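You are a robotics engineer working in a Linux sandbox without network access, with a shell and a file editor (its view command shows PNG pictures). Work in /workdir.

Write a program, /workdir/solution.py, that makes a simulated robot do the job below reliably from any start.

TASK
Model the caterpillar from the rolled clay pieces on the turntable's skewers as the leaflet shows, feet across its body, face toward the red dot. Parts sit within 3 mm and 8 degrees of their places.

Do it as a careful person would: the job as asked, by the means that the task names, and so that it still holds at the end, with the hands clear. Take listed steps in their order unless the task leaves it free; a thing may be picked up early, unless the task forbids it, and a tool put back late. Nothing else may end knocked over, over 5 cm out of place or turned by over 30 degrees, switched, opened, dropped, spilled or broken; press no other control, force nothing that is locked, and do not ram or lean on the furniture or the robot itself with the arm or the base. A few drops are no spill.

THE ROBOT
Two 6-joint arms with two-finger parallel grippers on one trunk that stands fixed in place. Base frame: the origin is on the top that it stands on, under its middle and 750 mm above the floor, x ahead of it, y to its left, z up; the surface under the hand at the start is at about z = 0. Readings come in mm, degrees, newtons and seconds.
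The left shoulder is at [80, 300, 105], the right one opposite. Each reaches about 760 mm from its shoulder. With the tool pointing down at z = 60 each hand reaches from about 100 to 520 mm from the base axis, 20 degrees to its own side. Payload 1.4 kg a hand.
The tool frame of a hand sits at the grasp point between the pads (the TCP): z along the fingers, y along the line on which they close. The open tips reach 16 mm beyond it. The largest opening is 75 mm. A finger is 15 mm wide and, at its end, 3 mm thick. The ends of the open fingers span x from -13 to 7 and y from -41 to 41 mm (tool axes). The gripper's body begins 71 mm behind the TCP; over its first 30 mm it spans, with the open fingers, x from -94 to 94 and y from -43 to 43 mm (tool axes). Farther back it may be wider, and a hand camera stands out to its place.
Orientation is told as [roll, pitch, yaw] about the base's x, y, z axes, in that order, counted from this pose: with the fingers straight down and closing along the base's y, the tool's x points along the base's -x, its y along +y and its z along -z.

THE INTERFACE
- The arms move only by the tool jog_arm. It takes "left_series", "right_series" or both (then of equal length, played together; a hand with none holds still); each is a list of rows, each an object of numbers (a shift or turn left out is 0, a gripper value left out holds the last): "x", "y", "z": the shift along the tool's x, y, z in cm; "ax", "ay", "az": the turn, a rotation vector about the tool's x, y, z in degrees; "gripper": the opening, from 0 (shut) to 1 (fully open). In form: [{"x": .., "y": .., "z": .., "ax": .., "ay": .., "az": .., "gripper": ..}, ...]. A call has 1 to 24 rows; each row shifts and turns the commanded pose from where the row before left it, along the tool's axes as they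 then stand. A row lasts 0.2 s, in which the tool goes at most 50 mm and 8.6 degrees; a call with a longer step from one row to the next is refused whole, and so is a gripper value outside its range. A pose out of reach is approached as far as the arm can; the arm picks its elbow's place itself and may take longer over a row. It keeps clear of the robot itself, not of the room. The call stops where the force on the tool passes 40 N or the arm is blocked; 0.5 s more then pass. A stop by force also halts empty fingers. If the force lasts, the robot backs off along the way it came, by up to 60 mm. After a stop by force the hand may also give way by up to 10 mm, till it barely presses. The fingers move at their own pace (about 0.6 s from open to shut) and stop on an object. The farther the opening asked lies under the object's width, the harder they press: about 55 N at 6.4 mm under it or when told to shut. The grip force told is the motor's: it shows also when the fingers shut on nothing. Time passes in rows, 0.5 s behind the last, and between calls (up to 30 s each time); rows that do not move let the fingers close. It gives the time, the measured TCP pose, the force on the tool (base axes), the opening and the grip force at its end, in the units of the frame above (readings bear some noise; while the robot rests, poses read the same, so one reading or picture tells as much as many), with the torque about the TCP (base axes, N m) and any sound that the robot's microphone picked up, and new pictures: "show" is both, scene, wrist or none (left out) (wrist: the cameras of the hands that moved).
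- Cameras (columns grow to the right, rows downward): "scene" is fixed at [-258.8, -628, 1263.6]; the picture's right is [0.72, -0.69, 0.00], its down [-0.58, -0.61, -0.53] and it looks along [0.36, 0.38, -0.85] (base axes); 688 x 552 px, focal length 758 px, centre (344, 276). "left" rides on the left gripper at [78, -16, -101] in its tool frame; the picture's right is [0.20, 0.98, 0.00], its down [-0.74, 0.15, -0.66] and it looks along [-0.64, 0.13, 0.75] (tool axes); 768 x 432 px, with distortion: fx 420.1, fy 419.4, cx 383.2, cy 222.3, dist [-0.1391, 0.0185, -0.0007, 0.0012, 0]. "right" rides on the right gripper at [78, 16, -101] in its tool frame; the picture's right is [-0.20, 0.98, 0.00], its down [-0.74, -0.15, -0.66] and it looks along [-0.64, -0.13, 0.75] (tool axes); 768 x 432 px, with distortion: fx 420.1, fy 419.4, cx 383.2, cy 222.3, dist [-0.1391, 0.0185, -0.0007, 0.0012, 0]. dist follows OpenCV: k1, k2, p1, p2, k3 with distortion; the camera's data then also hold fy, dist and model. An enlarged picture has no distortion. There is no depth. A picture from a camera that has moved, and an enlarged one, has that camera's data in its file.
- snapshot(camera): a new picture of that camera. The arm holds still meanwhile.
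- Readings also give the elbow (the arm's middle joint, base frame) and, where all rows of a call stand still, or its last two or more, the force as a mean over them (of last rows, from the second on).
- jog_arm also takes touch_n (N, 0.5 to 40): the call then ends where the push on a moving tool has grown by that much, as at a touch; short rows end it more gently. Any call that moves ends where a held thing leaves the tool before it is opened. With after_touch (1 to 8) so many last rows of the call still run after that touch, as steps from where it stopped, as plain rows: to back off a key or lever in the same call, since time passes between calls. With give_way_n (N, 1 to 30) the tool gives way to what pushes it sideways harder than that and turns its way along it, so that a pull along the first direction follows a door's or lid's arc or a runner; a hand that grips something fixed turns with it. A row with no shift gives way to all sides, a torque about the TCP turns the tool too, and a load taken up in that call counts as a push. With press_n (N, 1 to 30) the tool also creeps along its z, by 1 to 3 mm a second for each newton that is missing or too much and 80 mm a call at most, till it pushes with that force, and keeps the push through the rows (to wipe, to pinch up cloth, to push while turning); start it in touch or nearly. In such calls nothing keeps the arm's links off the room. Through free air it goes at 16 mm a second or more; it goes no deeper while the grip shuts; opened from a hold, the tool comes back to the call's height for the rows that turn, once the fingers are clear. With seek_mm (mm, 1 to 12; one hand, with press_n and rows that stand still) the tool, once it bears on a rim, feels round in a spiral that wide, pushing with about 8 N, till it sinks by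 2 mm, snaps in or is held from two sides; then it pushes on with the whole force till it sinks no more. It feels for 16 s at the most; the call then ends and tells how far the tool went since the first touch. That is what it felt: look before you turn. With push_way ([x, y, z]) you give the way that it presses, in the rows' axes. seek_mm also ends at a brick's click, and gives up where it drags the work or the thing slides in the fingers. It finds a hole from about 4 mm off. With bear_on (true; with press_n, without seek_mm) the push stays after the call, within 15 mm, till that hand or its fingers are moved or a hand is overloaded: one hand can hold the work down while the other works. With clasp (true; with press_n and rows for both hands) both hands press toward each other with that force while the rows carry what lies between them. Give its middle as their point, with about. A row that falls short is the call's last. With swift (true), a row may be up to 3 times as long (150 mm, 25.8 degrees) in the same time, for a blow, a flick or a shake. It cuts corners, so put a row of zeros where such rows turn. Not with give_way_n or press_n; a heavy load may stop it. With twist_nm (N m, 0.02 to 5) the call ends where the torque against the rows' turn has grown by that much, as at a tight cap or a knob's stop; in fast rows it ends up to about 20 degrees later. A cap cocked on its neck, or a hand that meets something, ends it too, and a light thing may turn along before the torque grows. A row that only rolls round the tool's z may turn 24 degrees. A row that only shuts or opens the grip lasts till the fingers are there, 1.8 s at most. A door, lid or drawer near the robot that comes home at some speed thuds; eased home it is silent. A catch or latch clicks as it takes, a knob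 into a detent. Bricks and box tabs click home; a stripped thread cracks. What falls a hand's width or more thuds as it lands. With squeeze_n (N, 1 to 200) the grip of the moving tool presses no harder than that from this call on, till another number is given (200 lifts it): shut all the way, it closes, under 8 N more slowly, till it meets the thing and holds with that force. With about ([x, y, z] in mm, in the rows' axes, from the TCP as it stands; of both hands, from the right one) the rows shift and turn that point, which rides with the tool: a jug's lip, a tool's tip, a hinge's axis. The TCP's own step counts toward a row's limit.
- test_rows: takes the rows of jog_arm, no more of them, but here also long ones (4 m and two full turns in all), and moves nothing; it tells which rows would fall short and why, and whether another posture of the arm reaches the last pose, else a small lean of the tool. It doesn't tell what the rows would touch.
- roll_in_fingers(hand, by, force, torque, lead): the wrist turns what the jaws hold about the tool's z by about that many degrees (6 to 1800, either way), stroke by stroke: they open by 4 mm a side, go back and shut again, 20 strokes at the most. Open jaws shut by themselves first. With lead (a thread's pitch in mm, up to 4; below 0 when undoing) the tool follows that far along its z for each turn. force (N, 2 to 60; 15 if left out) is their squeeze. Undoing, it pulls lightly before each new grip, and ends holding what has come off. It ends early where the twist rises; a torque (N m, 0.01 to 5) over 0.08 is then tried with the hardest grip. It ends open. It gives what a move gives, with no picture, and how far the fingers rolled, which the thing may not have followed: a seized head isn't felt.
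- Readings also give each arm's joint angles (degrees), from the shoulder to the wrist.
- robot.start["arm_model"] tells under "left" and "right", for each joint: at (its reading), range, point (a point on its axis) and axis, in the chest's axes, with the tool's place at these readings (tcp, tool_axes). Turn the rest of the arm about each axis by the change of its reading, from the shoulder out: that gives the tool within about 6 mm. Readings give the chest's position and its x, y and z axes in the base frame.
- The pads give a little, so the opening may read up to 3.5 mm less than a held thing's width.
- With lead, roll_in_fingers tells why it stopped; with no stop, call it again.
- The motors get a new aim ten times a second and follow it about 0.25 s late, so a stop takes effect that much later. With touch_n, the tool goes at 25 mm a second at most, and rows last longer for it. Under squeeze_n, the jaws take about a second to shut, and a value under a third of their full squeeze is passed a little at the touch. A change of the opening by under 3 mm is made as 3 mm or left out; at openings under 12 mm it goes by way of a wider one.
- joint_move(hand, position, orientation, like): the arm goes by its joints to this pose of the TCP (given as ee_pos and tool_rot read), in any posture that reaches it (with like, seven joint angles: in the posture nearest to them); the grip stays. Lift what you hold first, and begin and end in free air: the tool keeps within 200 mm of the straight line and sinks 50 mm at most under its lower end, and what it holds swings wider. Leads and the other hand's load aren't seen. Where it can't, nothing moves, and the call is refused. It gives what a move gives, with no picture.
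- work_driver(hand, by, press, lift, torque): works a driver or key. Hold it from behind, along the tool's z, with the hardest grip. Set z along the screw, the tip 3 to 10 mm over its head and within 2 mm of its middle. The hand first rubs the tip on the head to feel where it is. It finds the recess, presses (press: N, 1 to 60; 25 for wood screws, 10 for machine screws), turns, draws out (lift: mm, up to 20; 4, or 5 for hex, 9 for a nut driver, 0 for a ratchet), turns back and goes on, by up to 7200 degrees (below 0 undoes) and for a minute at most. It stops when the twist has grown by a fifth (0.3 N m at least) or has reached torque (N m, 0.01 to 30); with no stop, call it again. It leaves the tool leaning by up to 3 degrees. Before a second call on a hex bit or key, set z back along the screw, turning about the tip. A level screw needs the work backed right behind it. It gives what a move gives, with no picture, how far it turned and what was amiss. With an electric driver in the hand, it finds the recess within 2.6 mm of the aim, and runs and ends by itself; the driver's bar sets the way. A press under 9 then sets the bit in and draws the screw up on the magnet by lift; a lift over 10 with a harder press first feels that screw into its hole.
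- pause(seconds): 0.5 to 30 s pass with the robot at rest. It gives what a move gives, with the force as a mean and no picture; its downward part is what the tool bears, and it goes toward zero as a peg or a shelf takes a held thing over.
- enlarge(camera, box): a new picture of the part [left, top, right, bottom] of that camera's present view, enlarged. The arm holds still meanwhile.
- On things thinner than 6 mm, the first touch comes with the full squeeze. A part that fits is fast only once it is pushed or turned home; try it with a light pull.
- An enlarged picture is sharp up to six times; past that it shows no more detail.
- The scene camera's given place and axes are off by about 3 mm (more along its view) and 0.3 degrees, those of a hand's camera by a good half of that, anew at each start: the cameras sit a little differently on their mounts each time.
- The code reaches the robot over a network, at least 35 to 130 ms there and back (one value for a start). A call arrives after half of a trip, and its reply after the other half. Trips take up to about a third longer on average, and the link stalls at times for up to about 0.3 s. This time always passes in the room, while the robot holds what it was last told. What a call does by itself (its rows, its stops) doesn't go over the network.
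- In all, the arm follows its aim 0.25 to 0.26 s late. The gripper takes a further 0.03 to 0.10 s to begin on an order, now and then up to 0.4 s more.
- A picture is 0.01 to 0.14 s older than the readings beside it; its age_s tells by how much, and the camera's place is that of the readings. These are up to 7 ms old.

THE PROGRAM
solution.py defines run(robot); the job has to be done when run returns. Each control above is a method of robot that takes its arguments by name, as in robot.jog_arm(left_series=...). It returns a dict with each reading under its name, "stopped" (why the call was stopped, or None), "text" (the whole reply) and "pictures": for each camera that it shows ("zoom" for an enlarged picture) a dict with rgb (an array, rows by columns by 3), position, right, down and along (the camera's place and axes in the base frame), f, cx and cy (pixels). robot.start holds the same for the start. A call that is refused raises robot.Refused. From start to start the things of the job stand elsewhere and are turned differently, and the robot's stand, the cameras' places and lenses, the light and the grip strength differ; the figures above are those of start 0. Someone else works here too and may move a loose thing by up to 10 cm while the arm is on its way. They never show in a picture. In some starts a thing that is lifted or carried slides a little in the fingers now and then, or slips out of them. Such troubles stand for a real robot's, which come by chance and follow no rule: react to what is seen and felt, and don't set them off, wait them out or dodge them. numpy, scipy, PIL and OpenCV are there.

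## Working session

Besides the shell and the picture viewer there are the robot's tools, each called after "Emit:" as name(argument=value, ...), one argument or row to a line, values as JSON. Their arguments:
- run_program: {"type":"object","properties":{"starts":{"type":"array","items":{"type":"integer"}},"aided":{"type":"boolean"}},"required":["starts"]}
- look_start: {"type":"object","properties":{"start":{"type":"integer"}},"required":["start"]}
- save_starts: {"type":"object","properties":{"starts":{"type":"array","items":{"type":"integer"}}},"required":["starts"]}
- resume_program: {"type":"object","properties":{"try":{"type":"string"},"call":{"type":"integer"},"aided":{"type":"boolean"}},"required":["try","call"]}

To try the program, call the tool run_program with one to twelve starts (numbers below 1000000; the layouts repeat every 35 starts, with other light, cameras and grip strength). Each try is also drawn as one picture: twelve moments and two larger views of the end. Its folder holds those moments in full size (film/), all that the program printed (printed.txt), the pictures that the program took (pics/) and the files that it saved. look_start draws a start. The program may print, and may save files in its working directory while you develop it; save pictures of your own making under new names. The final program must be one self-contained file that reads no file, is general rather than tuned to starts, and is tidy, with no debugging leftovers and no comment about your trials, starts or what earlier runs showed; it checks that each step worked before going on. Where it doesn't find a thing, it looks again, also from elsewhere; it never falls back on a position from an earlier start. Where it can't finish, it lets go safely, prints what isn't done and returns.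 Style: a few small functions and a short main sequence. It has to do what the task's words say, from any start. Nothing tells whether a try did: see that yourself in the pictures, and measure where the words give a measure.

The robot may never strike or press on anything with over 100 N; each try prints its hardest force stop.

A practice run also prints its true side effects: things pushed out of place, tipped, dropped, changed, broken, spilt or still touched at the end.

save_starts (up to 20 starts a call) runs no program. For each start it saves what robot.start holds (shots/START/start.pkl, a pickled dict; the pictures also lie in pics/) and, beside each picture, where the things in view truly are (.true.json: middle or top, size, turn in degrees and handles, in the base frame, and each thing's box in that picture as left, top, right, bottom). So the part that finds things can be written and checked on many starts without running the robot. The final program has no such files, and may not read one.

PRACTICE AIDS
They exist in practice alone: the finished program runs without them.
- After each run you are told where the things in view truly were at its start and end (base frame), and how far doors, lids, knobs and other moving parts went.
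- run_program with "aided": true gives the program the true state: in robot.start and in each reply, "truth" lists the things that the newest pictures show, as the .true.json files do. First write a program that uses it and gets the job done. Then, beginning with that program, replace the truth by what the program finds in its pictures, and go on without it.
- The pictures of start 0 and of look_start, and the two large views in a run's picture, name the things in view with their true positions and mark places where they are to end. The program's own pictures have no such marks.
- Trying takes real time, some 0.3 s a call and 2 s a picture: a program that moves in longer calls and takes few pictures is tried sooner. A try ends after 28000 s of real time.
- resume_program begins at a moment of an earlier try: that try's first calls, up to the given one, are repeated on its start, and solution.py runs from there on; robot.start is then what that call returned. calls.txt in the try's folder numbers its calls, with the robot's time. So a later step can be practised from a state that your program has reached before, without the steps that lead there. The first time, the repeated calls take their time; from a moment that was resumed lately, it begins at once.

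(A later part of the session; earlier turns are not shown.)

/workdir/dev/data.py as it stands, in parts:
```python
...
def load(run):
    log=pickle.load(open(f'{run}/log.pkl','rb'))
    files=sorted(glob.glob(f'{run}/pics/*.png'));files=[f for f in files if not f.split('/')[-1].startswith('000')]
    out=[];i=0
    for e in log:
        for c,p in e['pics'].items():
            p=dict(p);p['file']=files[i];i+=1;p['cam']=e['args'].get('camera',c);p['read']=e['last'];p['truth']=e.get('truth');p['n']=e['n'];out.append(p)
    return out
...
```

```bash
cd /workdir; sed -n 60,189p src/e_room.py; sed -n 1,174p src/h_plan.py
```

```text
    def built_parts(self, but=()):
        parts = [Part(seat.kind, self.turntable @ T) for seat, T in self.built.items()]
        return [part for part in parts if all(gap(part.pose, other.pose)[0] > 8 for other in but)]

    def beads(self, arm, but=()):
        other = self.arms[arm is self.arms[0]]
        links = link_poses(other.base(), overlook(other))
        beads = [arm_beads(links), shoulder_beads(links), carry(links[-1] @ TOOL, HAND_BEADS)]
        beads += [carry(T, b) for T, b in [(self.board, HOLDER_BEADS), (self.turntable, SKEWER_BEADS)] if T is not None]
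        return np.vstack(beads + [part.beads() for part in self.loose + self.built_parts(but) if part not in but])

    def in_sight(self, eye, points):
        """Which points neither the furniture, the model nor the robot hides."""
        beads = np.vstack([shoulder_beads(link_poses(arm.base(), arm.joints())) for arm in self.arms]
                          + [part.beads() for part in self.built_parts()])
        rays = unit(points - eye)[:, None]
        along = (rays * (beads[:, :3] - eye)).sum(-1).clip(0, norm(points - eye)[:, None])
        hidden = [solid.hides(apply(inv(T), eye), apply(inv(T), points), -1) for solid, T in self.solids()]
        return ~np.any(hidden, 0) & (norm(eye + rays * along[..., None] - beads[:, :3]) > beads[:, 3]).all(1)

    def sees(self, picture, points):
        return picture.shows(points) & self.in_sight(picture.pose[:3, 3], points)

    def clearances(self, arm, q, width, but=(), load=None):
        """For each posture, the room left toward the large solids and toward the small things."""
        links = link_poses(arm.base(), q)
        tools, beads = links[-1] @ TOOL, self.beads(arm, but)
        hand = carry(tools, HAND_BEADS if load is None else np.vstack([HAND_BEADS, load.beads()]))
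        limbs = np.concatenate([hand, arm_beads(links)], 1) + [0, 0, 0, 6]
        points = np.concatenate([limbs, carry(tools, hand_corners(width))], 1)
        solids = self.solids() + [(PLATE_GUARD, other.base()) for other in self.arms]
        large = np.min([points[..., 2]] + [solid.distance(apply(inv(T), points[..., :3])) for solid, T in solids], 0)
        ahead = (inv(links[0]) @ links[4])[:, 0, 3] - 35  # the wrist must not pass over the arm's own base
        large = np.min([(large - points[..., 3]).min(1), bead_gaps(hand, shoulder_beads(links)) - 10, ahead], 0)
        seen = apply(inv(tools), beads[:, :3])
        small = (np.min([shape.distance(seen) for shape in hand_shapes(width)], 0) - beads[:, 3]).min(1)
        return large, np.minimum(small, bead_gaps(limbs, beads))

    def costs(self, arm, tools, width, wanted, but=(), load=None):
        """How awkward the tool poses are: infinite out of reach or where anything is touched."""
        q = backward(arm.base(), tools)
        room = arm.room(q)
        costs, fine = np.full(room.shape, np.inf), (room > 2) & (tools[..., 2, 2] < 0.1)
        if fine.any():
            batches = np.array_split(q[fine], fine.sum() // 1000 + 1)
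            left = np.hstack([self.clearances(arm, batch, width, but, load) for batch in batches])
            left = left / np.reshape(wanted, (-1, 1))
            tight = np.where(left > 0.1, 10 * (1 - left.clip(max=1)) ** 2, np.inf).sum(0)
            costs[fine] = tight + (1 - room[fine].clip(max=12) / 12) ** 2 * 3 + (1 - q[fine, 2].clip(max=50) / 50) * 6
        return costs

    def take_turn(self, arm):
        if self.busy not in (arm, None):
            self.travel(self.busy, overlook(self.busy))
        self.busy = arm

    def way(self, arm, goal):
        """A short way to joint angles that keeps well clear, also of the joints' ends."""
        start, count = arm.joints(), 120
        shares = DICE.uniform([0.1, 0.6], [0.4, 0.9], (count, 2))[..., None]
        lifts = DICE.uniform([-8, -45, -30, -15, 0, 0], [8, 0, 20, 15, 0, 0], (count, 2, 6))
        vias = start + (goal - start) * shares + lifts * np.linspace(0, 1.2, count)[:, None, None]
        vias = vias.clip(*arm.limits(min(2 + abs(goal - start).max() / 12, 8)))
        paths = np.concatenate([np.linspace(start, vias[:, 0], 10, False),
                                np.linspace(vias[:, 0], vias[:, 1], 24, False),
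                                np.linspace(vias[:, 1], goal, 10)]).swapaxes(0, 1)
        for paths in (paths[:1], paths):
            left = np.min(self.clearances(arm, paths.reshape(-1, 6), arm.width(), load=arm.load), 0)
            left = left.reshape(len(paths), -1)
            if left.min() > 45:
                break
        tools = forward(arm.base(), paths)
        lengths, rates = np.add(*gap(tools[:, :-1], tools[:, 1:])), 1 + 60 * (1 - left[:, 1:].clip(max=45) / 45) ** 3
        best = np.argmin((lengths * rates).sum(1) + 3000 * (left[:, 1:].min(1) < 3))
        if left[best].min() < min(0, left[best, 0] - 1):
            raise OutOfReach(f'no free way for the {arm.side} arm')
        return paths[best]

    def travel(self, arm, goal):
        self.take_turn(arm)
        with suppress(OutOfReach):
            return arm.follow(self.way(arm, goal), 25 if arm.load else 35)
        arm.follow(self.way(arm, goal), 20)

    def low_way(self, arm, goal):
        """A way to joint angles that keeps the load near the table, so that it does not fall far if it slips."""
        chord = (forward(arm.base(), goal) - arm.tool())[:3, 3]
        direct = forward(arm.base(), np.linspace(arm.joints(), goal, 12 + int(norm(chord) / 25)))
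        asides, heights = grid(np.arange(-100, 101, 25), np.arange(30, 260, 12)).T
        offsets = np.outer(asides, unit(np.cross(Z, chord))) + np.outer(heights, Z)
        tools = pose(direct[1:-1, None, :3, 3] * [1, 1, 0] + offsets, direct[1:-1, None, :3, :3])
        rates = heights / 25 + 2 * self.costs(arm, tools, arm.width(), 28, load=arm.load)
        ways, totals = direct[None, :1], np.zeros(1)
        for stations, rate in zip([*tools, direct[-1:]], [*rates, [1]]):
            steps = norm(stations[:, None, :3, 3] - ways[:, -1, :3, 3]) + 2
            totals = totals + np.where(steps < 45, steps * np.c_[rate], np.inf)
            ways, totals = np.concatenate([ways[totals.argmin(1)], stations[:, None]], 1), totals.min(1)
        if np.isinf(totals[0]):
            raise OutOfReach(f'no low way for the {arm.side} arm')
        path = backward(arm.base(), ways[0])
        path[1:-1] = (path[:-2] + path[1:-1] + path[2:]) / 3
        return path

    def bring(self, arm, tool):
        goal = backward(arm.base(), tool)
        with suppress(OutOfReach):
            return arm.follow(self.low_way(arm, goal), 25)
        self.travel(arm, goal)

    def viewpoints(self, arm, point, distance, direction=Z):
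        """Joint angles that show a point from that far, with their costs; best seen from the direction."""
        tools = ATTITUDES[:, SLANTS < 90][:, :, abs(PITCHES) <= 60].reshape(-1, 4, 4)
        eyes = tools @ arm.mount()
        rays = eyes[:, :3, :3] @ CLEAR_RAY
        tools = pose(point - distance * rays - eyes[:, :3, 3]) @ tools
        q = backward(arm.base(), tools)
        blocked = ~self.in_sight(point, point - distance * rays)
        costs = self.costs(arm, tools, arm.width(), 45, load=arm.load) + 30 * blocked
        return q, costs + (angle(-rays, direction) / 13) ** 2 + abs(q - arm.joints()).max(1) / 60

    def view(self, point, distances, direction=Z):
        """Bring the camera that is best placed for it to one of the distances from a point; gives its arm."""
        options = [(costs.min() + rank + 3 * (arm is not self.busy), arm, q[costs.argmin()])
                   for arm in self.arms for rank, distance in enumerate(distances)
                   for q, costs in [self.viewpoints(arm, point, distance, direction)]]
        cost, arm, q = min(options, key=lambda option: option[0])
        if np.isinf(cost):
            raise OutOfReach(f'no view of {point.round()}')
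        self.travel(arm, q)
        return arm


# ---------------------------------------------------------------- choosing grips and ways

OPEN, APPROACH = 10, 45  # how much wider than a part the fingers open, and from how far they come at it
LIFT, HOVER = 28, 35  # how high a part is carried over the table, and over a skewer's tip
DETOUR = 25  # the cost of setting a part down to take it anew
FORK, RUN_UP, SHOVE = 6, 6, 22  # for pushing a loose part: the opening, the gap to begin at and how far it goes
WIDE, PAST = 64, (1.1, 2.1)  # the opening for standing a feeler up, and how far past the vertical its knob is pushed
SWAY = [2.5, 1.5, 6, 6]  # how far a seated feeler may stray
# Where there is no room for a square pinch: shallow ones, and skewed ones in which the part rights itself.
SQUARE, MAKESHIFT = np.zeros((1, 6)), grid([0], [0], [-2.5], [-10, 0, 10], [0], [-12, 0, 12])


def raised(T, by):
    return pose(by * Z) @ T


def withdrawn(tools, by=APPROACH):
    return tools @ pose(-by * Z)


def pinching(kind, tools):
    """The tool poses that bring their origins between the fingertips, toward the edge that is lower."""
    x = 1 - 3 * np.clip(2 * tools[..., 2, 0], -1, 1)
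    return tools @ pose(-np.multiply.outer(x, X) - (16 - kind.tip_room) * Z)


def grip_widths(kind):
    """The width pinched at each of the grid's attitudes in a part's frame; infinite where the pads would not hold."""
    across = ATTITUDES[:, :, :1, :3, 1]
    if kind is FEELER:
        return np.broadcast_to(np.where(abs(across[..., 2]) < 0.6, 17, np.inf), ATTITUDES.shape[:3])
    widths = np.ceil(2 * abs(across @ kind.skin.T).max(-1))
    firm = abs(across[..., 2]) * widths / 2 < max(min(kind.foot, kind.beads[0, 3]) - 6, 0.1)
    if kind is FEET:
        firm = abs(across).max(-1) > 0.999
    if kind is HEAD:
        firm &= (abs(across @ unit(kind.circles[1:, :3]).T) < 0.9).all(-1)
    return np.broadcast_to(np.where(firm, widths, np.inf), ATTITUDES.shape[:3])


def way_costs(room, arm, stations, widths, but=()):
    """How awkward it is to pass through some tool poses with the fingers opened round these widths."""
    widths = np.broadcast_to(widths, stations[0].shape[:-2])
    costs = np.where(np.isfinite(widths), 0, np.inf)
    for tools in stations:
        for width in np.unique(widths[np.isfinite(costs)]):
            chosen = np.isfinite(costs) & (widths == width)
            costs[chosen] = np.maximum(costs[chosen], room.costs(arm, tools[chosen], width + OPEN, (3, 8), but))
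    return costs


def sight_costs(arm, kind, grips):
    """How badly the camera sees a part at these poses in the tool; of a feeler, the tip has to show."""
    eye = arm.mount()[:3, 3]
    off = angle(apply(inv(grips), eye), Z) - 38
    if kind is not FEELER:
        return (off / 14) ** 2
    tips = apply(grips, -kind.foot * Z).reshape(-1, 3)
    hidden = np.any([shape.hides(eye, tips, 2.6) for shape in hand_shapes(15.5)], 0)
    return (off / 9) ** 2 + 10 * hidden.reshape(off.shape)


def seating_costs(room, arm, seat, tools, widths):
    """For the tool poses at a seat: their costs, and how far short of it the part is best let go."""
    sight = sight_costs(arm, seat.kind, inv(tools) @ room.turntable @ seat.pose)
    widths = np.where(sight < 10, widths, np.inf)
    above = way_costs(room, arm, [raised(tools, seat.depth + HOVER), raised(tools, seat.depth)], widths)
    widths, heights = np.where(np.isfinite(above), widths, np.inf), np.minimum([2, 9, 18], seat.depth / 2)
    costs = np.array([way_costs(room, arm, [raised(tools, h), withdrawn(raised(tools, h))], widths) + h / 2
                      for h in heights])
    return np.maximum(above, costs.min(0)) + sight, heights[costs.argmin(0)]


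def onward_costs(room, seat):
    """For each arm and each grip of the grid, the cost of bringing the part to its seat in that grip."""
    kind, onward = seat.kind, {}
    for arm in room.arms:
        tools = room.turntable @ seat.pose @ pinching(kind, ATTITUDES)
        costs = seating_costs(room, arm, seat, tools, grip_widths(kind))[0]
        spins = 360 // kind.period
        costs = np.tile(costs.reshape(spins, -1, *costs.shape[1:]).min(0), (spins, 1, 1))
        onward[arm] = np.mean([np.minimum(np.roll(costs, slip, -1), costs + 12) for slip in (-1, 0, 1)], 0)
    return onward


def any_grip(arms):
    return dict.fromkeys(arms, np.zeros(ATTITUDES.shape[:3]))


def with_detour(onward):
    """A grip that cannot seat the part still serves to set it down more upright, or within the other arm's reach."""
    detours = DETOUR + (angle(ATTITUDES[..., :3, 2], -Z) - 40).clip(min=0) / 5 + 50 * (SLANTS[:, None] == 90)
    return {arm: np.minimum(costs, detours) for arm, costs in onward.items()}


def grasp_costs(room, part, onward, pinches=SQUARE):
    """The tool poses that take a part, and for each arm their costs."""
    pinches = pinches[:, None, None, None]
    tools = pinching(part.kind, part.pose @ ATTITUDES @ twist(pinches))
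    stations, widths = [withdrawn(tools), tools, raised(tools, APPROACH)], grip_widths(part.kind)
    return tools, np.array([costs + way_costs(room, arm, stations, np.where(np.isfinite(costs), widths, np.inf), [part])
                            + abs(pinches) @ [0, 0, 1.5, 0.3, 0, 0.3] + (arm is not room.busy)
                            for arm, costs in onward.items()])


def best_grasp(room, part, onward):
    """The arm, tool pose and pinched width of the best way to take a part; the fingers are opened for it."""
    for pinches in [SQUARE] if part.kind is FEELER else [SQUARE, MAKESHIFT]:  # a feeler is pushed clear instead
        tools, costs = grasp_costs(room, part, onward, pinches)
        costs += DICE.uniform(0, 0.5, costs.shape)
        for _ in range(60):
            best = np.unravel_index(costs.argmin(), costs.shape)
            if np.isinf(costs[best]):
                break
            arm, tool, width = list(onward)[best[0]], tools[best[1:]], grip_widths(part.kind)[best[2:]]
            room.take_turn(arm)
            if abs(arm.width() - width - OPEN) > 2:
                arm.grip(width + OPEN)
            if arm.reaches([withdrawn(tool), tool, raised(tool, APPROACH)]):
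                return arm, tool, width
            costs[best[0]] += 100 / (gap(tools, tool)[1] + 0.01)
    raise Crowded(f'no way to take the {part.kind.name}')


def best_seating(room, arm, seat):
    """The tool pose at which the load would sit on its seat and the height to let go at, or None."""
    tools = room.turntable @ seat.pose @ turn(Z, np.arange(0, 360, seat.kind.period)) @ inv(arm.load.pose)
    costs, heights = seating_costs(room, arm, seat, tools, arm.width())
    return (tools[costs.argmin()], heights[costs.argmin()]) if costs.min() < DETOUR + 10 else None


def best_rest(room, arm, onward):
    """The tool pose for setting the load down on a free bit of the board, where it is then best taken again."""
    room.take_turn(arm)
    kind, beads = arm.load.kind, np.vstack([room.beads(arm), [*room.turntable[:3, 3], 118]])
    spots = apply(room.board, grid(np.arange(-115, 116, 10), np.arange(-350, 351, 10), [BOARD_TOP]))
    free = (norm(spots[:, None] - beads[:, :3]) - beads[:, 3]).min(1)
    taker = min(onward, key=lambda other: onward[other].min())
    far = np.max([norm(spots - other.base()[:3, 3]) for other in (arm, taker)], 0)
    costs = np.where(free > kind.radius + 12, (90 - free.clip(max=90)) / 10 + (far - 400).clip(min=0) / 25, np.inf)
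    chosen = DICE.choice(np.argsort(costs)[:150], 4000)
    attitudes = DICE.choice(ATTITUDES[:, abs(SLANTS) <= 30][:, :, abs(PITCHES) <= 60].reshape(-1, 4, 4), 4000)
    poses = pose(axes=(attitudes @ arm.load.pose)[:, :3, :3])
    tips = carry(poses @ inv(arm.load.pose), hand_corners(arm.width() + OPEN)[:12])
    heights, tilts = np.maximum(kind.height(poses), -tips[..., 2].min(1)), angle(poses[:, :3, 2], Z)
    poses[:, :3, 3] = spots[chosen] + np.outer(heights + 0.7, Z)
    tools = poses @ inv(arm.load.pose)
    rolls = (kind is BOBBLE) & (tilts > 33) & (abs(tilts - 55) > 3) & (abs(tilts - 77) > 3)  # elsewhere it lies still
    costs = (costs[chosen] + 2 * heights - kind.height(poses) + tilts / 5 + 10 * rolls
             + way_costs(room, arm, [tools, withdrawn(tools), raised(tools, APPROACH)], arm.width()))
    lying = {i: Part(kind, settled(room, kind, poses[i])) for i in np.argsort(costs)[:20] if np.isfinite(costs[i])}
    costs = {i: costs[i] + min(grasp_costs(room, part, onward)[1].min(), DETOUR + 10) for i, part in lying.items()}
    for tool in tools[sorted(costs, key=costs.get)]:
        if arm.reaches([raised(tool, APPROACH), tool, withdrawn(tool)]):
            return tool
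    raise OutOfReach(f'no free place to set the {kind.name} down')


def best_shove(room, part):
    """The arm, tool pose and direction for pushing a part with the fingertips to where it is better taken."""
    kind, place, cleared, options = part.kind, part.pose[:3, 3], copy(room), []
    beads = part.beads()[part.beads()[:, 3] > 5]  # a feeler is pushed by its knob
    cleared.loose = [other for other in room.loose if other is not part]
    leans = ATTITUDES[TURNS % 90 == 0][:, abs(SLANTS) <= 30][:, :, abs(PITCHES) <= 50].reshape(-1, 4, 4)
    heights = np.maximum(room.floor(place) + 5, [0, BOARD_TOP + 2.5])  # the latter reaches over the board's edge
    heights = np.unique(heights[heights < 1.7 * place[2]])
    for yaw in TURNS[::2]:
        way = turn(Z, yaw)[:3, 0]
        x, y, _ = place - way * ((beads[:, 3] + (place - beads[:, :3]) @ way).max() + FORK + RUN_UP)
        tools = (pose(grid([x], [y], heights))[:, None] @ turn(Z, yaw) @ leans @ pose((-1, 0, -16))).reshape(-1, 4, 4)
        pushing = [pose(share * (RUN_UP + SHOVE) * way) @ tools for share in (0.5, 1)]
        moved = [Part(kind, pose(share * SHOVE * way) @ part.pose) for share in (0.5, 1)]
```

```bash
cd /workdir; awk '$2>560 && $2<830' runs/061_start268/calls.txt | awk '{printf "%s:%s:%s ", $1,$2,substr($4,1,4)}'; echo; cat dev/sheet.py; cat src/a_geo.py | sed -n 60,124p
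```

```text
364:563.1:jog_ 365:563.2:enla 366:563.7:enla 367:565.0:jog_ 368:565.9:jog_ 369:566.0:enla 370:567.2:jog_ 371:568.0:jog_ 372:568.8:jog_ 373:569.7:jog_ 374:570.5:jog_ 375:571.3:jog_ 376:572.4:jog_ 377:573.2:jog_ 378:573.3:enla 379:575.0:jog_ 380:576.3:jog_ 381:577.6:jog_ 382:579.0:jog_ 383:579.8:jog_ 384:580.8:jog_ 385:582.1:jog_ 386:585.4:jog_ 387:585.5:enla 388:585.9:enla 389:589.5:jog_ 390:589.6:enla 391:590.0:enla 392:597.9:jog_ 393:602.8:jog_ 394:606.5:jog_ 395:606.7:enla 396:607.2:enla 397:609.6:jog_ 398:609.7:test 399:615.1:jog_ 400:615.2:enla 401:616.6:jog_ 402:618.0:jog_ 403:618.9:jog_ 404:619.7:jog_ 405:620.5:jog_ 406:622.6:jog_ 407:623.7:jog_ 408:623.8:enla 409:627.4:jog_ 410:629.3:jog_ 411:630.1:jog_ 412:635.6:jog_ 413:635.7:enla 414:639.1:jog_ 415:639.2:enla 416:641.3:jog_ 417:641.5:enla 418:643.7:jog_ 419:643.8:enla 420:646.1:jog_ 421:646.2:enla 422:648.4:jog_ 423:648.5:enla 424:649.5:jog_ 425:655.1:jog_ 426:656.0:jog_ 427:656.1:enla 428:658.2:jog_ 429:658.3:enla 430:660.5:jog_ 431:660.6:enla 432:662.8:jog_ 433:662.9:enla 434:665.0:jog_ 435:665.1:enla 436:680.0:jog_ 437:680.1:enla 438:680.6:enla 439:683.5:jog_ 440:683.6:enla 441:684.1:enla 442:686.5:jog_ 443:686.6:enla 444:687.0:enla 445:689.5:jog_ 446:689.6:enla 447:690.1:enla 448:694.8:jog_ 449:700.0:jog_ 450:700.1:enla 451:700.6:enla 452:705.4:jog_ 453:705.5:enla 454:706.0:enla 455:710.5:jog_ 456:710.6:enla 457:711.1:enla 458:718.5:jog_ 459:720.9:jog_ 460:721.0:enla 461:721.4:enla 462:724.1:jog_ 463:724.2:test 464:730.7:jog_ 465:731.5:jog_ 466:731.6:enla 467:733.0:jog_ 468:735.1:jog_ 469:735.9:jog_ 470:741.9:jog_ 471:742.0:enla 472:745.4:jog_ 473:745.5:enla 474:747.7:jog_ 475:747.8:enla 476:750.0:jog_ 477:750.0:enla 478:752.2:jog_ 479:752.4:enla 480:754.5:jog_ 481:754.6:enla 482:755.6:jog_ 483:761.1:jog_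 484:761.9:jog_ 485:762.1:enla 486:764.2:jog_ 487:764.3:enla 488:766.5:jog_ 489:766.6:enla 490:768.7:jog_ 491:768.8:enla 492:770.9:jog_ 493:771.0:enla 494:784.4:jog_ 495:784.5:enla 496:785.1:enla 497:788.2:jog_ 498:788.3:enla 499:788.7:enla 500:791.1:jog_ 501:791.2:enla 502:791.6:enla 503:794.0:jog_ 504:794.1:enla 505:794.6:enla 506:799.1:jog_ 507:804.1:jog_ 508:804.2:enla 509:804.6:enla 510:811.6:jog_ 511:814.0:jog_ 512:814.2:enla 513:814.6:enla 514:821.7:jog_ 515:821.9:enla 516:822.2:enla 517:823.8:test 518:826.3:jog_ 519:826.4:enla 520:827.9:jog_ 521:828.7:jog_ 522:829.9:jog_ 
import sys,glob,cv2,json,numpy as np
d=glob.glob(f'/workdir/runs/{sys.argv[1]}')[0];a,b=int(sys.argv[2]),int(sys.argv[3]);lo=float(sys.argv[4]) if len(sys.argv)>4 else 600;cols=int(sys.argv[5]) if len(sys.argv)>5 else 8
num=lambda p:int(p.split('/')[-1].split('_')[0])
P=[p for p in sorted(glob.glob(d+'/pics/*_zoom.png'),key=num) if a<=num(p)<=b and json.load(open(p[:-3]+'json'))['f']>lo]
w=1860//cols;h=w*9//16;ims=[cv2.resize(cv2.imread(p),(w,h),interpolation=cv2.INTER_AREA) for p in P]
for im,p in zip(ims,P): cv2.putText(im,str(num(p)),(3,14),0,.5,(255,0,0),2)
ims+=[np.zeros((h,w,3),np.uint8)]*(-len(ims)%cols)
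cv2.imwrite('/workdir/viz/m.png',np.vstack([np.hstack(ims[i:i+cols]) for i in range(0,len(ims),cols)]));print(len(P))
    return moved[..., 0, :] if points.ndim == 1 else moved


def grid(*ranges):
    return np.stack(np.meshgrid(*ranges, indexing='ij'), -1).reshape(-1, len(ranges))


def angle(a, b):
    return np.degrees(np.arccos(np.clip((unit(a) * unit(b)).sum(-1), -1, 1)))


def gap(A, B):
    """Distance and angle between two poses."""
    v = untwist(inv(A) @ B)
    return norm(v[..., :3]), norm(v[..., 3:])


# ---------------------------------------------------------------- kinematics

DOWN = turn(Y, 180)
TOOL = DOWN @ pose([44, 0, 166.4])
BASES = {'left': pose([60, 300, 105]), 'right': pose([60, -300, 105])}
# For each joint: its offset from the one before, its axis and its reading when straight.
LINKS = [((0, 0, 0), Z, 0), ((20, 0, 0), Y, 0), ((0, 0, 264), Y, 90),
         ((245, 0, 60), Y, 90), ((0, 0, -74), X, 0), ((0, 0, 0), Z, 0)]
LOWEST = np.array([-148, -88, 23, -88, -88, -118])  # the elbow is kept short of the full stretch
HIGHEST = np.array([148, 118, 175, 88, 88, 118])


def link_poses(base, q):
    poses = []
    for i, (offset, axis, zero) in enumerate(LINKS):
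        base = base @ pose(offset) @ turn(axis, q[..., i] - zero)
        poses.append(base)
    return poses


def forward(base, q):
    return link_poses(base, q)[-1] @ TOOL


def backward(base, T):
    """The joint angles for tool poses; out of reach, the elbow lies beyond its limit."""
    wrist = inv(base) @ T @ inv(TOOL)
    x, y, z = np.moveaxis(wrist[..., :3, 3], -1, 0)
    yaw = np.degrees(np.arctan2(y, x))
    wrist = turn(Z, -yaw) @ wrist
    side = -np.degrees(np.arcsin(np.clip(wrist[..., 1, 2], -1, 1)))
    pitch = np.arctan2(wrist[..., 0, 2], wrist[..., 2, 2])
    out, up = np.hypot(x, y) - 20 + 74 * np.sin(pitch), z + 74 * np.cos(pitch)
    bend = np.arccos(np.clip((out ** 2 + up ** 2 - 264 ** 2 - 252.24 ** 2) / (2 * 264 * 252.24), -1, 1))
    shoulder = np.degrees(np.arctan2(out, up) - np.arctan2(252.24 * np.sin(bend), 264 + 252.24 * np.cos(bend)))
    elbow = np.degrees(bend) + 13.76
    wrist = turn(X, -side) @ turn(Y, -np.degrees(pitch)) @ wrist
    roll = np.degrees(np.arctan2(wrist[..., 1, 0], wrist[..., 0, 0]))
    return np.stack([yaw, shoulder, elbow, np.degrees(pitch) + 180 - shoulder - elbow, side, roll], -1)


def gravity_torques(q):
    links = link_poses(pose(), q)
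    masses = [(1, 1.3, (0, 0, 132)), (2, 1.0, (122, 0, 30)), (4, 0.45, (0, 0, 0)), (5, 1.0, (0, 0, -50))]
    return np.stack([
        sum((np.cross(apply(links[k], at) - links[j][..., :3, 3], -9.81e-3 * kg * Z)
             * (links[j][..., :3, :3] @ LINKS[j][1])).sum(-1) for k, kg, at in masses if k >= j)
        for j in range(6)], -1)
```

```bash
cd /workdir; python3 dev/sheet.py 061_start268 396 935 600 8; python3 - <<'E'
import json,glob
for n in (400,408,466,519):
    for p in glob.glob(f'/workdir/runs/061_start268/pics/{n}_*.json'): print(n,json.load(open(p)))
E
```

```text
72
```

View /workdir/viz/m.png

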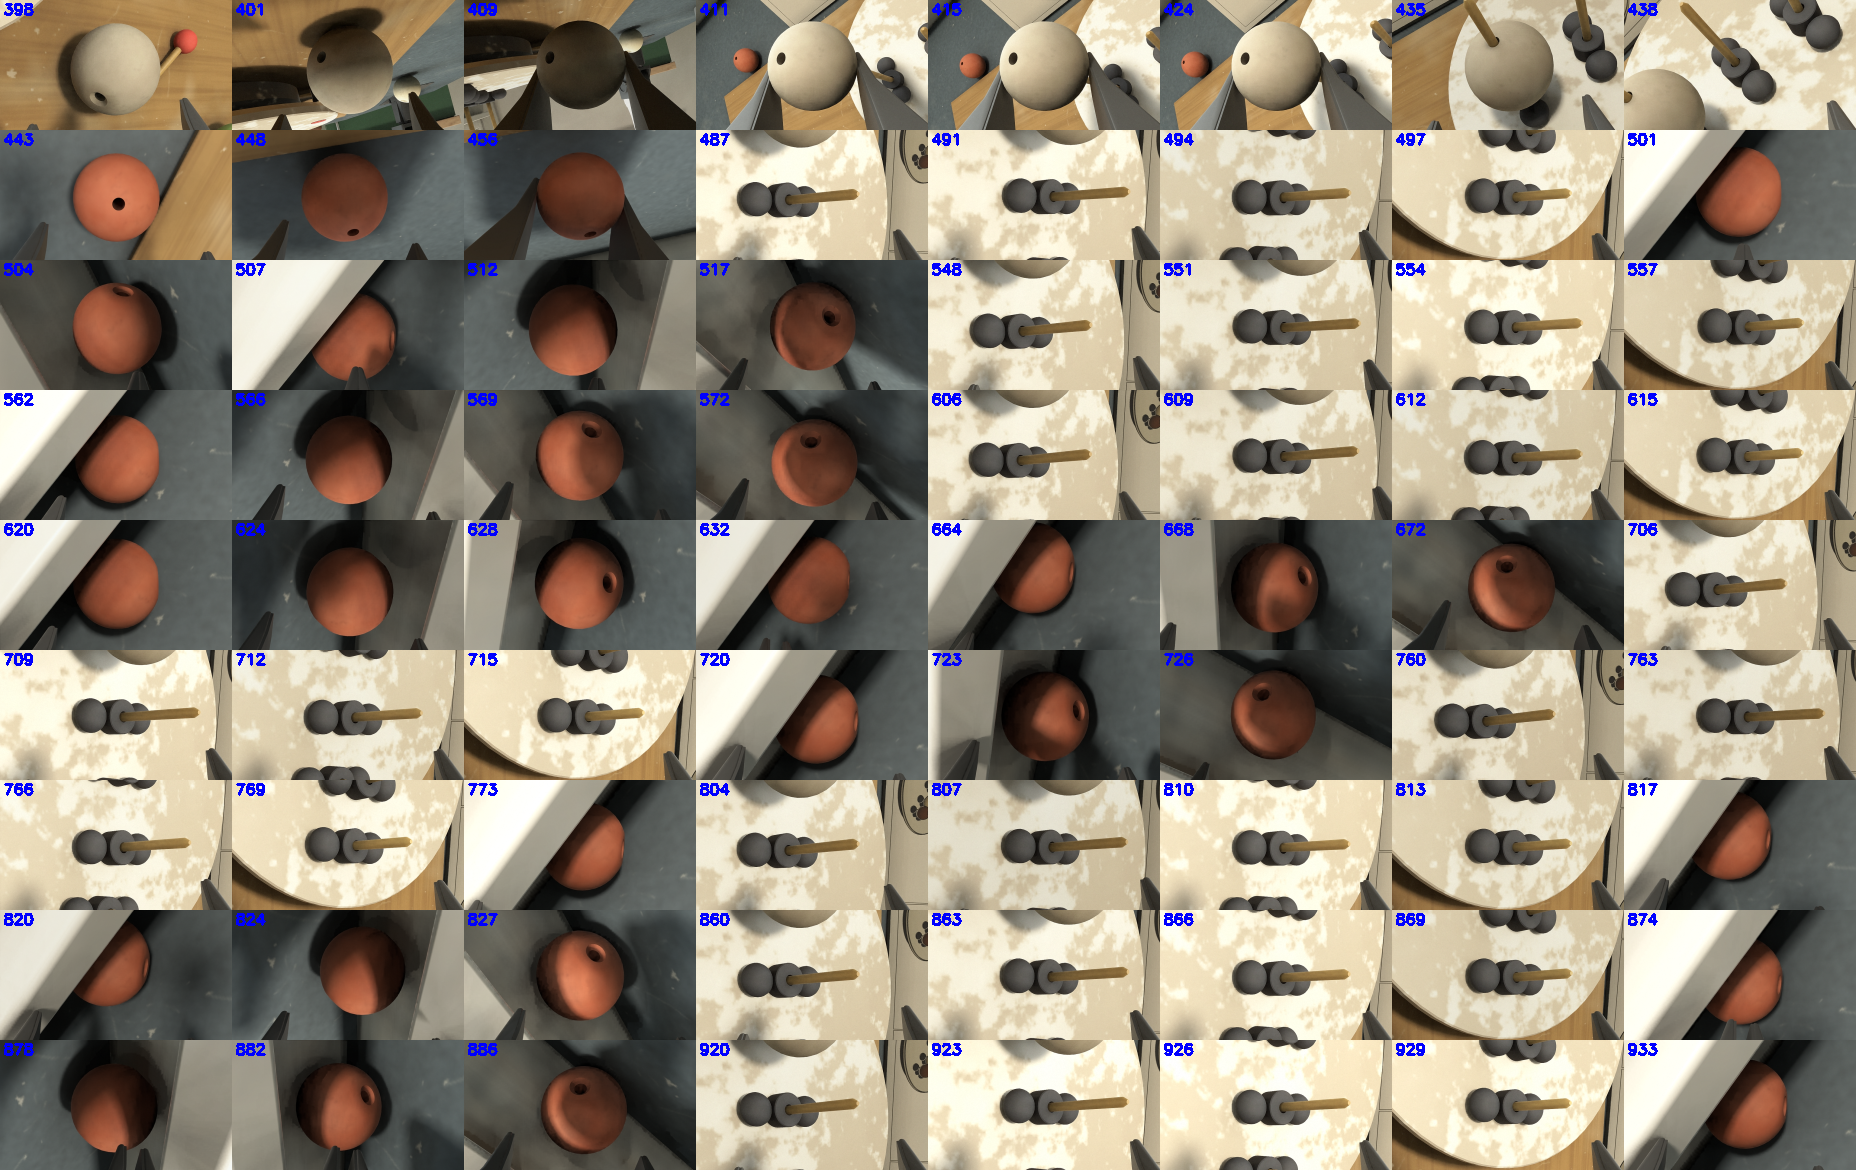

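```bash
cd /workdir; grep -n "SOLID\|GUARD\|HAND_BEADS" src/c_models.py src/b_vision.py src/g_survey.py src/f_find.py; sed -n 105,158p src/c_models.py; cat runs/061_start268/pics/517_zoom.json; python3 - <<'E'
import cv2,numpy as np
d='/workdir/runs/061_start268/pics/'
ims=[cv2.imread(d+f'{n}_zoom.png') for n in (500,503,506,511,516,565)]
ims=[cv2.resize(i,(768,432)) for i in ims if i is not None]
cv2.imwrite('/workdir/viz/m.png',np.vstack([np.hstack(ims[i:i+2]) for i in range(0,len(ims)-1,2)]));print(len(ims))
E
```

```text
src/c_models.py:20:HAND_BEADS = np.vstack([chain((-44, 0, -100), (-44, 0, -200), 34, 4), chain((-10, 0, -122), (60, 0, -114), 16, 4),
src/c_models.py:43:TURNTABLE_SOLID = Shape(lathe([(115, 0), (115, -36)], count=16))
src/c_models.py:49:BOARD_SOLID = Shape(grid([-160, 160], [-400, 400], [0, BOARD_TOP]))
src/c_models.py:51:LEAFLET_SOLID = Shape(np.vstack([grid([0, 193], [-210, 210], [0]), grid([138, 150], [-210, 210], [265])]))
src/c_models.py:52:WALL_SOLID = Shape(grid([205, 400], [-1500, 1500], [0, 1500]))
src/c_models.py:53:PLATE_GUARD = Shape(grid([-38, 38], [-105, 105], [-105, -60]))  # the robot keeps its hands out of this, under each arm
src/c_models.py:54:MAST_SOLIDS = [Shape(lathe([(49, 0), (49, 40), (44, 75)], count=16)),
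src/g_survey.py:123:                      & (LEAFLET_SOLID.distance(apply(inv(room.leaflet), centres[peaks])) > 0.7 * kind.girth)
src/g_survey.py:161:    pictures = [picture.behind([TURNTABLE_SOLID], room.turntable) for picture in pictures]
RED = ball('red ball', (0.57, 0.3, 0.28), 23, 21.1, [top_hole(23)])
CREAM = ball('cream ball', (0.05, 0.15, 0.45), 20, 17.2, [top_hole(20)])
BROWN = ball('brown ball', (0.34, 0.24, 0.22), 17, 14.4, [top_hole(17)])
BOBBLE = ball('bobble', (0.23, 0.87, 0.38), 10.5, 7.8, [], 3.5)
HEAD = ball('head', (-0.13, 0.51, 0.36), 26, 24,
            [top_hole(26, 12.5), top_hole(26, -12.5), eyeball(25), eyeball(-25)], period=360)
COLLAR = Kind('collar', (-0.49, -0.17, 0.31), 5.5,
              [Shape(lathe([(14.5 + r, z) for r, z in oval(5.5, 5.5)]), 2), *funnel(5.5), *funnel(-5.5)],
              np.c_[lathe([(14.5, 0)], count=12), np.full(12, 5.5)], 2.5)
FEET = Kind('pair of feet', (0.02, -0.02, 0.2), 6.5,
            [Shape(lathe([(9.4, 6.5), (9.8, 6.1), (9.8, -6.1), (9.4, -6.5)])), ring(9.6, (0, 0, 6.5), Z, 3),
             ring(3, (0, 0, 6.5), Z), ring(9.6, (0, 0, -6.5), -Z, 3), *funnel(-6.5),
             *[Shape(lathe(oval(9.45, 7.45, -5.45), (0, y, -1.05))) for y in (17.45, -17.45)],
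             *[ring(6.45, (0, y, -6.5), -Z, 2) for y in (17.45, -17.45)]],
            [(0, 17.5, -1, 9), (0, 0, 0, 9.8), (0, -17.5, -1, 9)], 3.5, 180)
FEELER = Kind('feeler', (0.75, 0.19, 0.27), 37.9,
              [Shape(lathe(oval(8.4, 8.4))), Shape(lathe([(2.45, -7), (2.45, -34.9), (1, -37.9)]), 0.8)],
              np.vstack([[(0, 0, 0, 8.4)], chain((0, 0, -13), (0, 0, -35.3), 2.45, 6)]), 4.5)
KINDS = [FEET, GREY, RED, CREAM, BROWN, BOBBLE, COLLAR, HEAD, FEELER]


class Part:
    """A part, its pose (in the room if loose, in the tool if held) and how sure that is, up to 1."""

    def __init__(self, kind, place, score=1):
        self.kind, self.pose, self.score = kind, place, score

    def examined(self):
        return self.score == 1

    def beads(self):
        return carry(self.pose, self.kind.beads if self.examined() else np.array([[0, 0, 0, self.kind.girth]]))


class Seat(Part):
    """Where a part belongs on the turntable, and by how much it is then threaded on."""

    def __init__(self, kind, place, depth):
        super().__init__(kind, pose(place))
        self.depth = depth


def skewered(kind, skewer, bottom):
    x, y, tip = SKEWERS[skewer]
    return Seat(kind, (x, y, bottom + kind.foot), tip - bottom)


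# The leaflet's steps, in their order.
HEAD_SEAT = skewered(HEAD, 0, 71.8)
SEATS = [*[skewered(FEET, i, 0) for i in range(4)],
         *[skewered(kind, i, 13) for i, kind in enumerate([GREY, RED, CREAM, BROWN])],
         skewered(BOBBLE, 1, 56.7), skewered(BOBBLE, 2, 49.8), skewered(BOBBLE, 3, 43.9),
         skewered(COLLAR, 0, 60.8), HEAD_SEAT,
         *[Seat(FEELER, apply(HEAD_SEAT.pose, (x, 0, 46.8)), 14.5) for x in (-12.5, 12.5)]]
{"position": [613.5, 169.3, 80.0], "right": [-0.7491, 0.329, -0.575], "down": [-0.4722, 0.3436, 0.8117], "along": [0.4647, 0.8795, -0.1021], "f": 1031.0, "cx": 366.5, "cy": 526.9, "age_s": 0.035}5[ WARN:0@0.042] global loadsave.cpp:275 findDecoder imread_('/workdir/runs/061_start268/pics/516_zoom.png'): can't open/read file: check file path/integrity
```

View /workdir/viz/m.png

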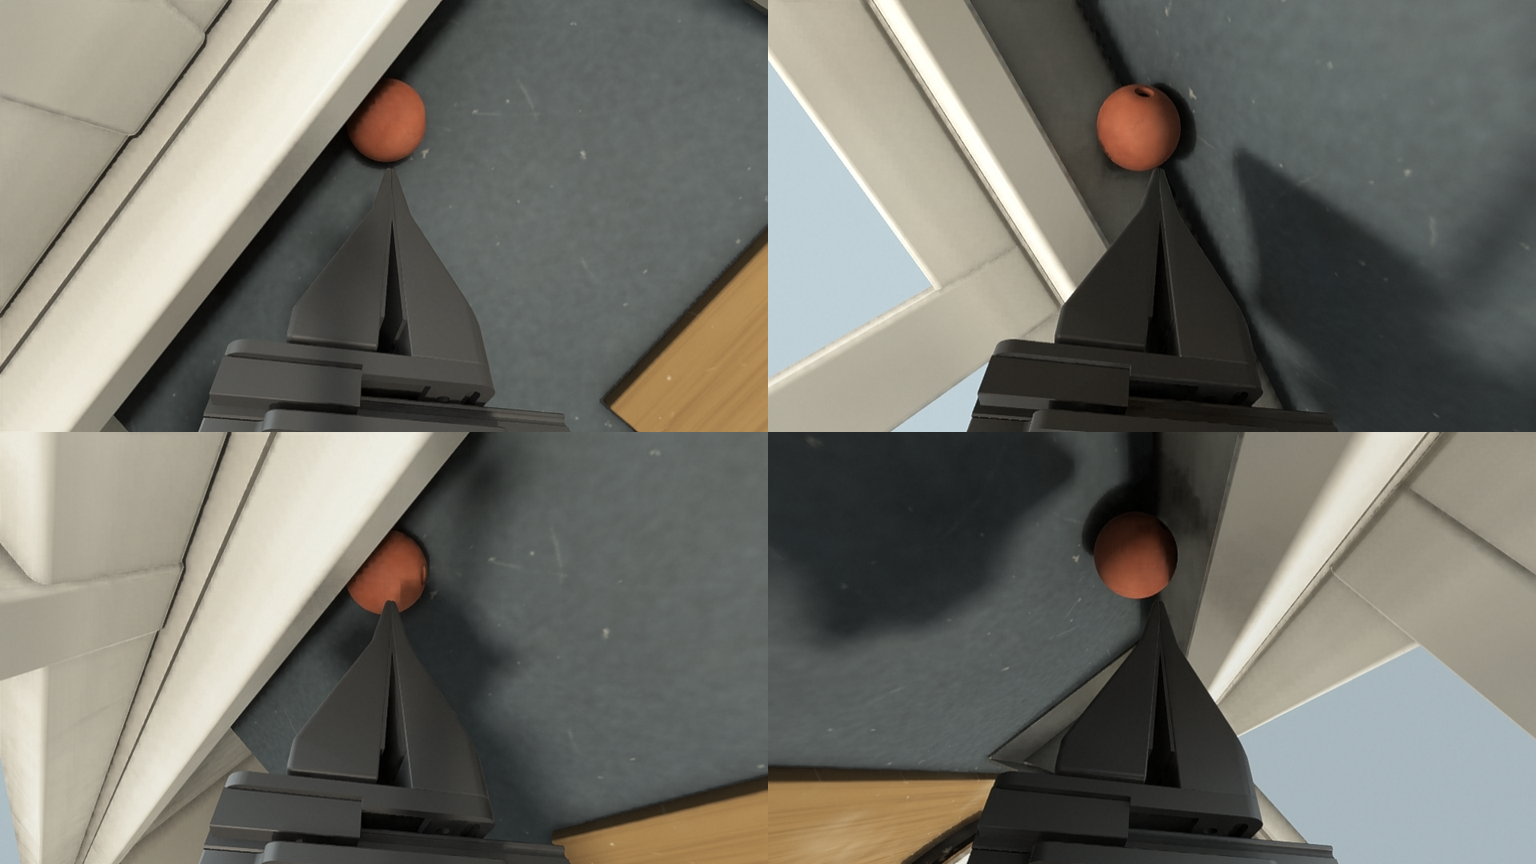

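```bash
cd /workdir; grep -n -B3 -A22 "leaflet" src/g_survey.py | sed -n 1,120p; python3 - <<'E'
import json,glob
for s in range(35):
    for p in sorted(glob.glob(f'/workdir/shots/{s}/pics/*scene*.true.json')+glob.glob(f'/workdir/shots/{s}/*scene*.true.json')):
        T=json.load(open(p));T=T if isinstance(T,list) else T.get('things',T)
        print(s,[(t['name'][-9:],t.get('centre'),t.get('yaw')) for t in T if 'leaflet' in t['name'] or 'turntable' in t['name']])
E
```

```text
73-    fit = find_turntable(room, arm)
74-    if room.turntable is None:
75-        room.turntable = level(fit.pose)
76:        room.leaflet = pose(room.turntable[:3, 3] * [1, 1, 0] + 140 * X)  # to be kept clear of till it is found
77-    arm.learn(fit, room.turntable)
78-    wood, tints = apply(room.turntable, lathe([(140, BOARD_TOP - TURNTABLE_TOP)])), []
79-    for q in varied_views(room, arm, 8):
80-        room.travel(arm, q)
81-        picture = arm.look()
82-        fit = max((Fit([picture], room.model(), slide(picture, TURNTABLE, room.turntable, reach), [20, 6])
83-                   for reach in (15, 45)), key=lambda fit: fit.score)
84-        if fit.quality > 0.65 and arm.learn(fit, room.turntable):
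85-            tints.append(sample(picture.tints, picture.pixels(wood[room.sees(picture, wood)])))
86-    if len(tints) < 6:
87-        raise Trouble(f'too few good views of the turntable for the {arm.side} arm')
88-    arm.cast = np.median(np.vstack(tints), 0) - WOOD
89-
90-
91-def disc_scores(picture, kind, centres):
92-    """How much a round thing of the kind's size and tint shows at each of the centres."""
93-    scores, radius = np.zeros(len(centres)), 19 if kind is COLLAR else kind.beads[0, 3]
94-    slack = 0.08 + norm(kind.tint[:2]) / 6
95-    likely = norm(sample(picture.tints, picture.pixels(centres)) - kind.tint) < 0.2 + slack
96-    sights = unit(picture.pose[:3, 3] - centres[likely])
97-    middles, spokes = rims(picture, centres[likely], unit(sights + 5 * Z) if kind is COLLAR else sights)
98-    edge = np.sort(rim_contrast(picture.lab, middles, spokes, radius, 1.9), 1)[:, :8].mean(1)
--
120-        peaks = np.flatnonzero((scores > 0.3) & (scores == cv2.dilate(scores, np.ones((9, 9)))))
121-        peaks = peaks[room.sees(picture, centres[peaks] + 3 * Z)
122-                      & (norm(centres[peaks, None] - model[:, :3]) > model[:, 3] + 0.6 * kind.beads[0, 3]).all(1)
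123:                      & (LEAFLET_SOLID.distance(apply(inv(room.leaflet), centres[peaks])) > 0.7 * kind.girth)
124-                      & (norm(np.cross(unit(centres[peaks] - eye), apply(room.turntable, DOT) - eye)) > 8)]
125-        parts += [Part(kind, pose(centres[i]), scores.flat[i] - norm(centres[i] - eye) / 5000) for i in peaks]
126-    return parts
127-
128-
129-def best_parts(room, parts):
130-    """The likeliest of some sightings: no two on one spot, and no doubtful ones beyond the number yet to be used."""
131-    held, kept = [arm.load for arm in room.arms if arm.load], []
132-    for part in sorted(parts, key=lambda part: -part.score):
133-        needed, had = (sum(p.kind is part.kind for p in some) for some in (SEATS, [*kept, *held, *room.built]))
134-        apart = all(norm(part.pose[:2, 3] - p.pose[:2, 3]) > 0.6 * (part.kind.girth + p.kind.girth) for p in kept)
135-        if apart and (had < needed or part.score > 0.52):
136-            kept.append(part)
137-    return kept
138-
139-
140-def notice(room, picture):
141-    """Bring the list of loose parts, and of places not yet seen, up to date with a picture."""
142-    eye, spotted = picture.pose[:3, 3], spot_parts(room, picture)
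143-
144-    def outdated(part):
145-        place = part.pose[:3, 3]
--
154-
155-
156-def place_furniture(room, pictures):
157:    """Find the board under the turntable and the leaflet behind it."""
158-    flat, (x, y) = [9, 9, 0.01, 0.01, 0.01, 2], room.turntable[:2, 3]
159-    board = locate(pictures, BOARD[0], woodiness, [x, y, 0, 0], [110, 150, 0, 45])
160-    room.board = Fit(pictures, BOARD, board, flat, (12, 8, 6, 4)).pose
161-    pictures = [picture.behind([TURNTABLE_SOLID], room.turntable) for picture in pictures]
162:    leaflet = locate(pictures, LEAFLET[0], whiteness, [room.board[0, 3] + 220, y, 0, 0], [80, 150, 0, 15])
163:    room.leaflet = Fit(pictures, LEAFLET, leaflet, flat, (16, 12, 8, 6)).pose
164-
165-
166-def survey(room):
167-    """Find the turntable again, sweep both cameras over the table and note afresh what lies where."""
168-    seen, pictures = level(find_turntable(room, room.busy).pose), []
169-    if np.greater(gap(seen, room.turntable), (5, 2)).any():
170-        room.turntable = seen
171-    for arm in sorted(room.arms, key=lambda arm: arm is not room.busy):
172-        for yaw in (-70, -35, 0, 35, 70):
173-            room.travel(arm, overlook(arm, yaw))
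174-            pictures.append(arm.look())
175-    place_furniture(room, pictures)
176-    room.loose = [Part(part.kind, part.pose, 0.45) for part in room.loose if part.score > 0.8]
177-    room.unseen = grid(np.arange(40, 700, 30), np.arange(-730, 560, 30), [20])
178-    room.unseen[:, 2] += room.floor(room.unseen).astype(int)
179-    for picture in pictures:
180-        notice(room, picture)
181-
182-
183-def search(room):
184-    """Look closely at the next of the places that have not been seen well."""
185-    nearby = norm(room.unseen[:, None] - room.unseen) < 100
0 [('turntable', [376.0, -156.0, 74.0], -90.0)]
1 [('turntable', [365.0, -152.0, 74.0], -91.0)]
2 [('turntable', [326.0, -106.0, 74.0], -90.0)]
3 [('turntable', [376.0, -256.0, 74.0], -90.0)]
4 [('turntable', [372.0, -39.0, 74.0], -90.0)]
5 [('turntable', [376.0, -56.0, 74.0], -90.0)]
6 [('turntable', [376.0, -56.0, 74.0], -90.0)]
7 [('turntable', [376.0, -56.0, 74.0], -90.0)]
8 [('turntable', [368.0, -64.0, 74.0], -89.0)]
9 [('turntable', [347.0, -51.0, 74.0], 163.0)]
10 [('turntable', [376.0, -106.0, 74.0], -90.0), ('r leaflet', [620.0, -120.0, 133.0], -90.0)]
11 [('turntable', [376.0, -56.0, 74.0], -90.0)]
12 [('turntable', [367.0, 58.0, 74.0], -89.0)]
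13 [('turntable', [376.0, -56.0, 74.0], -90.0)]
14 [('turntable', [376.0, -256.0, 74.0], -90.0)]
15 [('turntable', [376.0, -156.0, 74.0], -90.0)]
16 [('turntable', [376.0, -106.0, 74.0], -90.0)]
17 [('turntable', [376.0, 44.0, 74.0], -90.0)]
18 [('turntable', [369.0, -117.0, 74.0], -89.0)]
19 [('turntable', [371.0, -15.0, 74.0], -90.0)]
20 [('turntable', [376.0, -156.0, 74.0], -90.0)]
21 [('turntable', [376.0, -56.0, 74.0], -90.0), ('r leaflet', [620.0, -70.0, 133.0], -90.0)]
22 [('turntable', [376.0, 44.0, 74.0], -90.0)]
23 [('turntable', [376.0, -56.0, 74.0], -90.0)]
24 [('turntable', [376.0, -256.0, 74.0], -90.0)]
25 [('turntable', [375.0, -41.0, 74.0], -90.0)]
26 [('turntable', [376.0, -156.0, 74.0], -90.0)]
27 [('turntable', [376.0, -56.0, 74.0], -90.0)]
28 [('turntable', [376.0, -56.0, 74.0], -90.0)]
29 [('turntable', [376.0, 44.0, 74.0], -90.0)]
30 [('turntable', [376.0, -156.0, 74.0], -90.0)]
31 [('turntable', [302.0, -7.0, 74.0], 162.0), ('r leaflet', [570.0, -20.0, 133.0], -90.0)]
32 [('turntable', [376.0, -56.0, 74.0], -90.0)]
33 [('turntable', [370.0, -56.0, 74.0], -91.0)]
34 [('turntable', [376.0, -256.0, 74.0], -90.0)]
```

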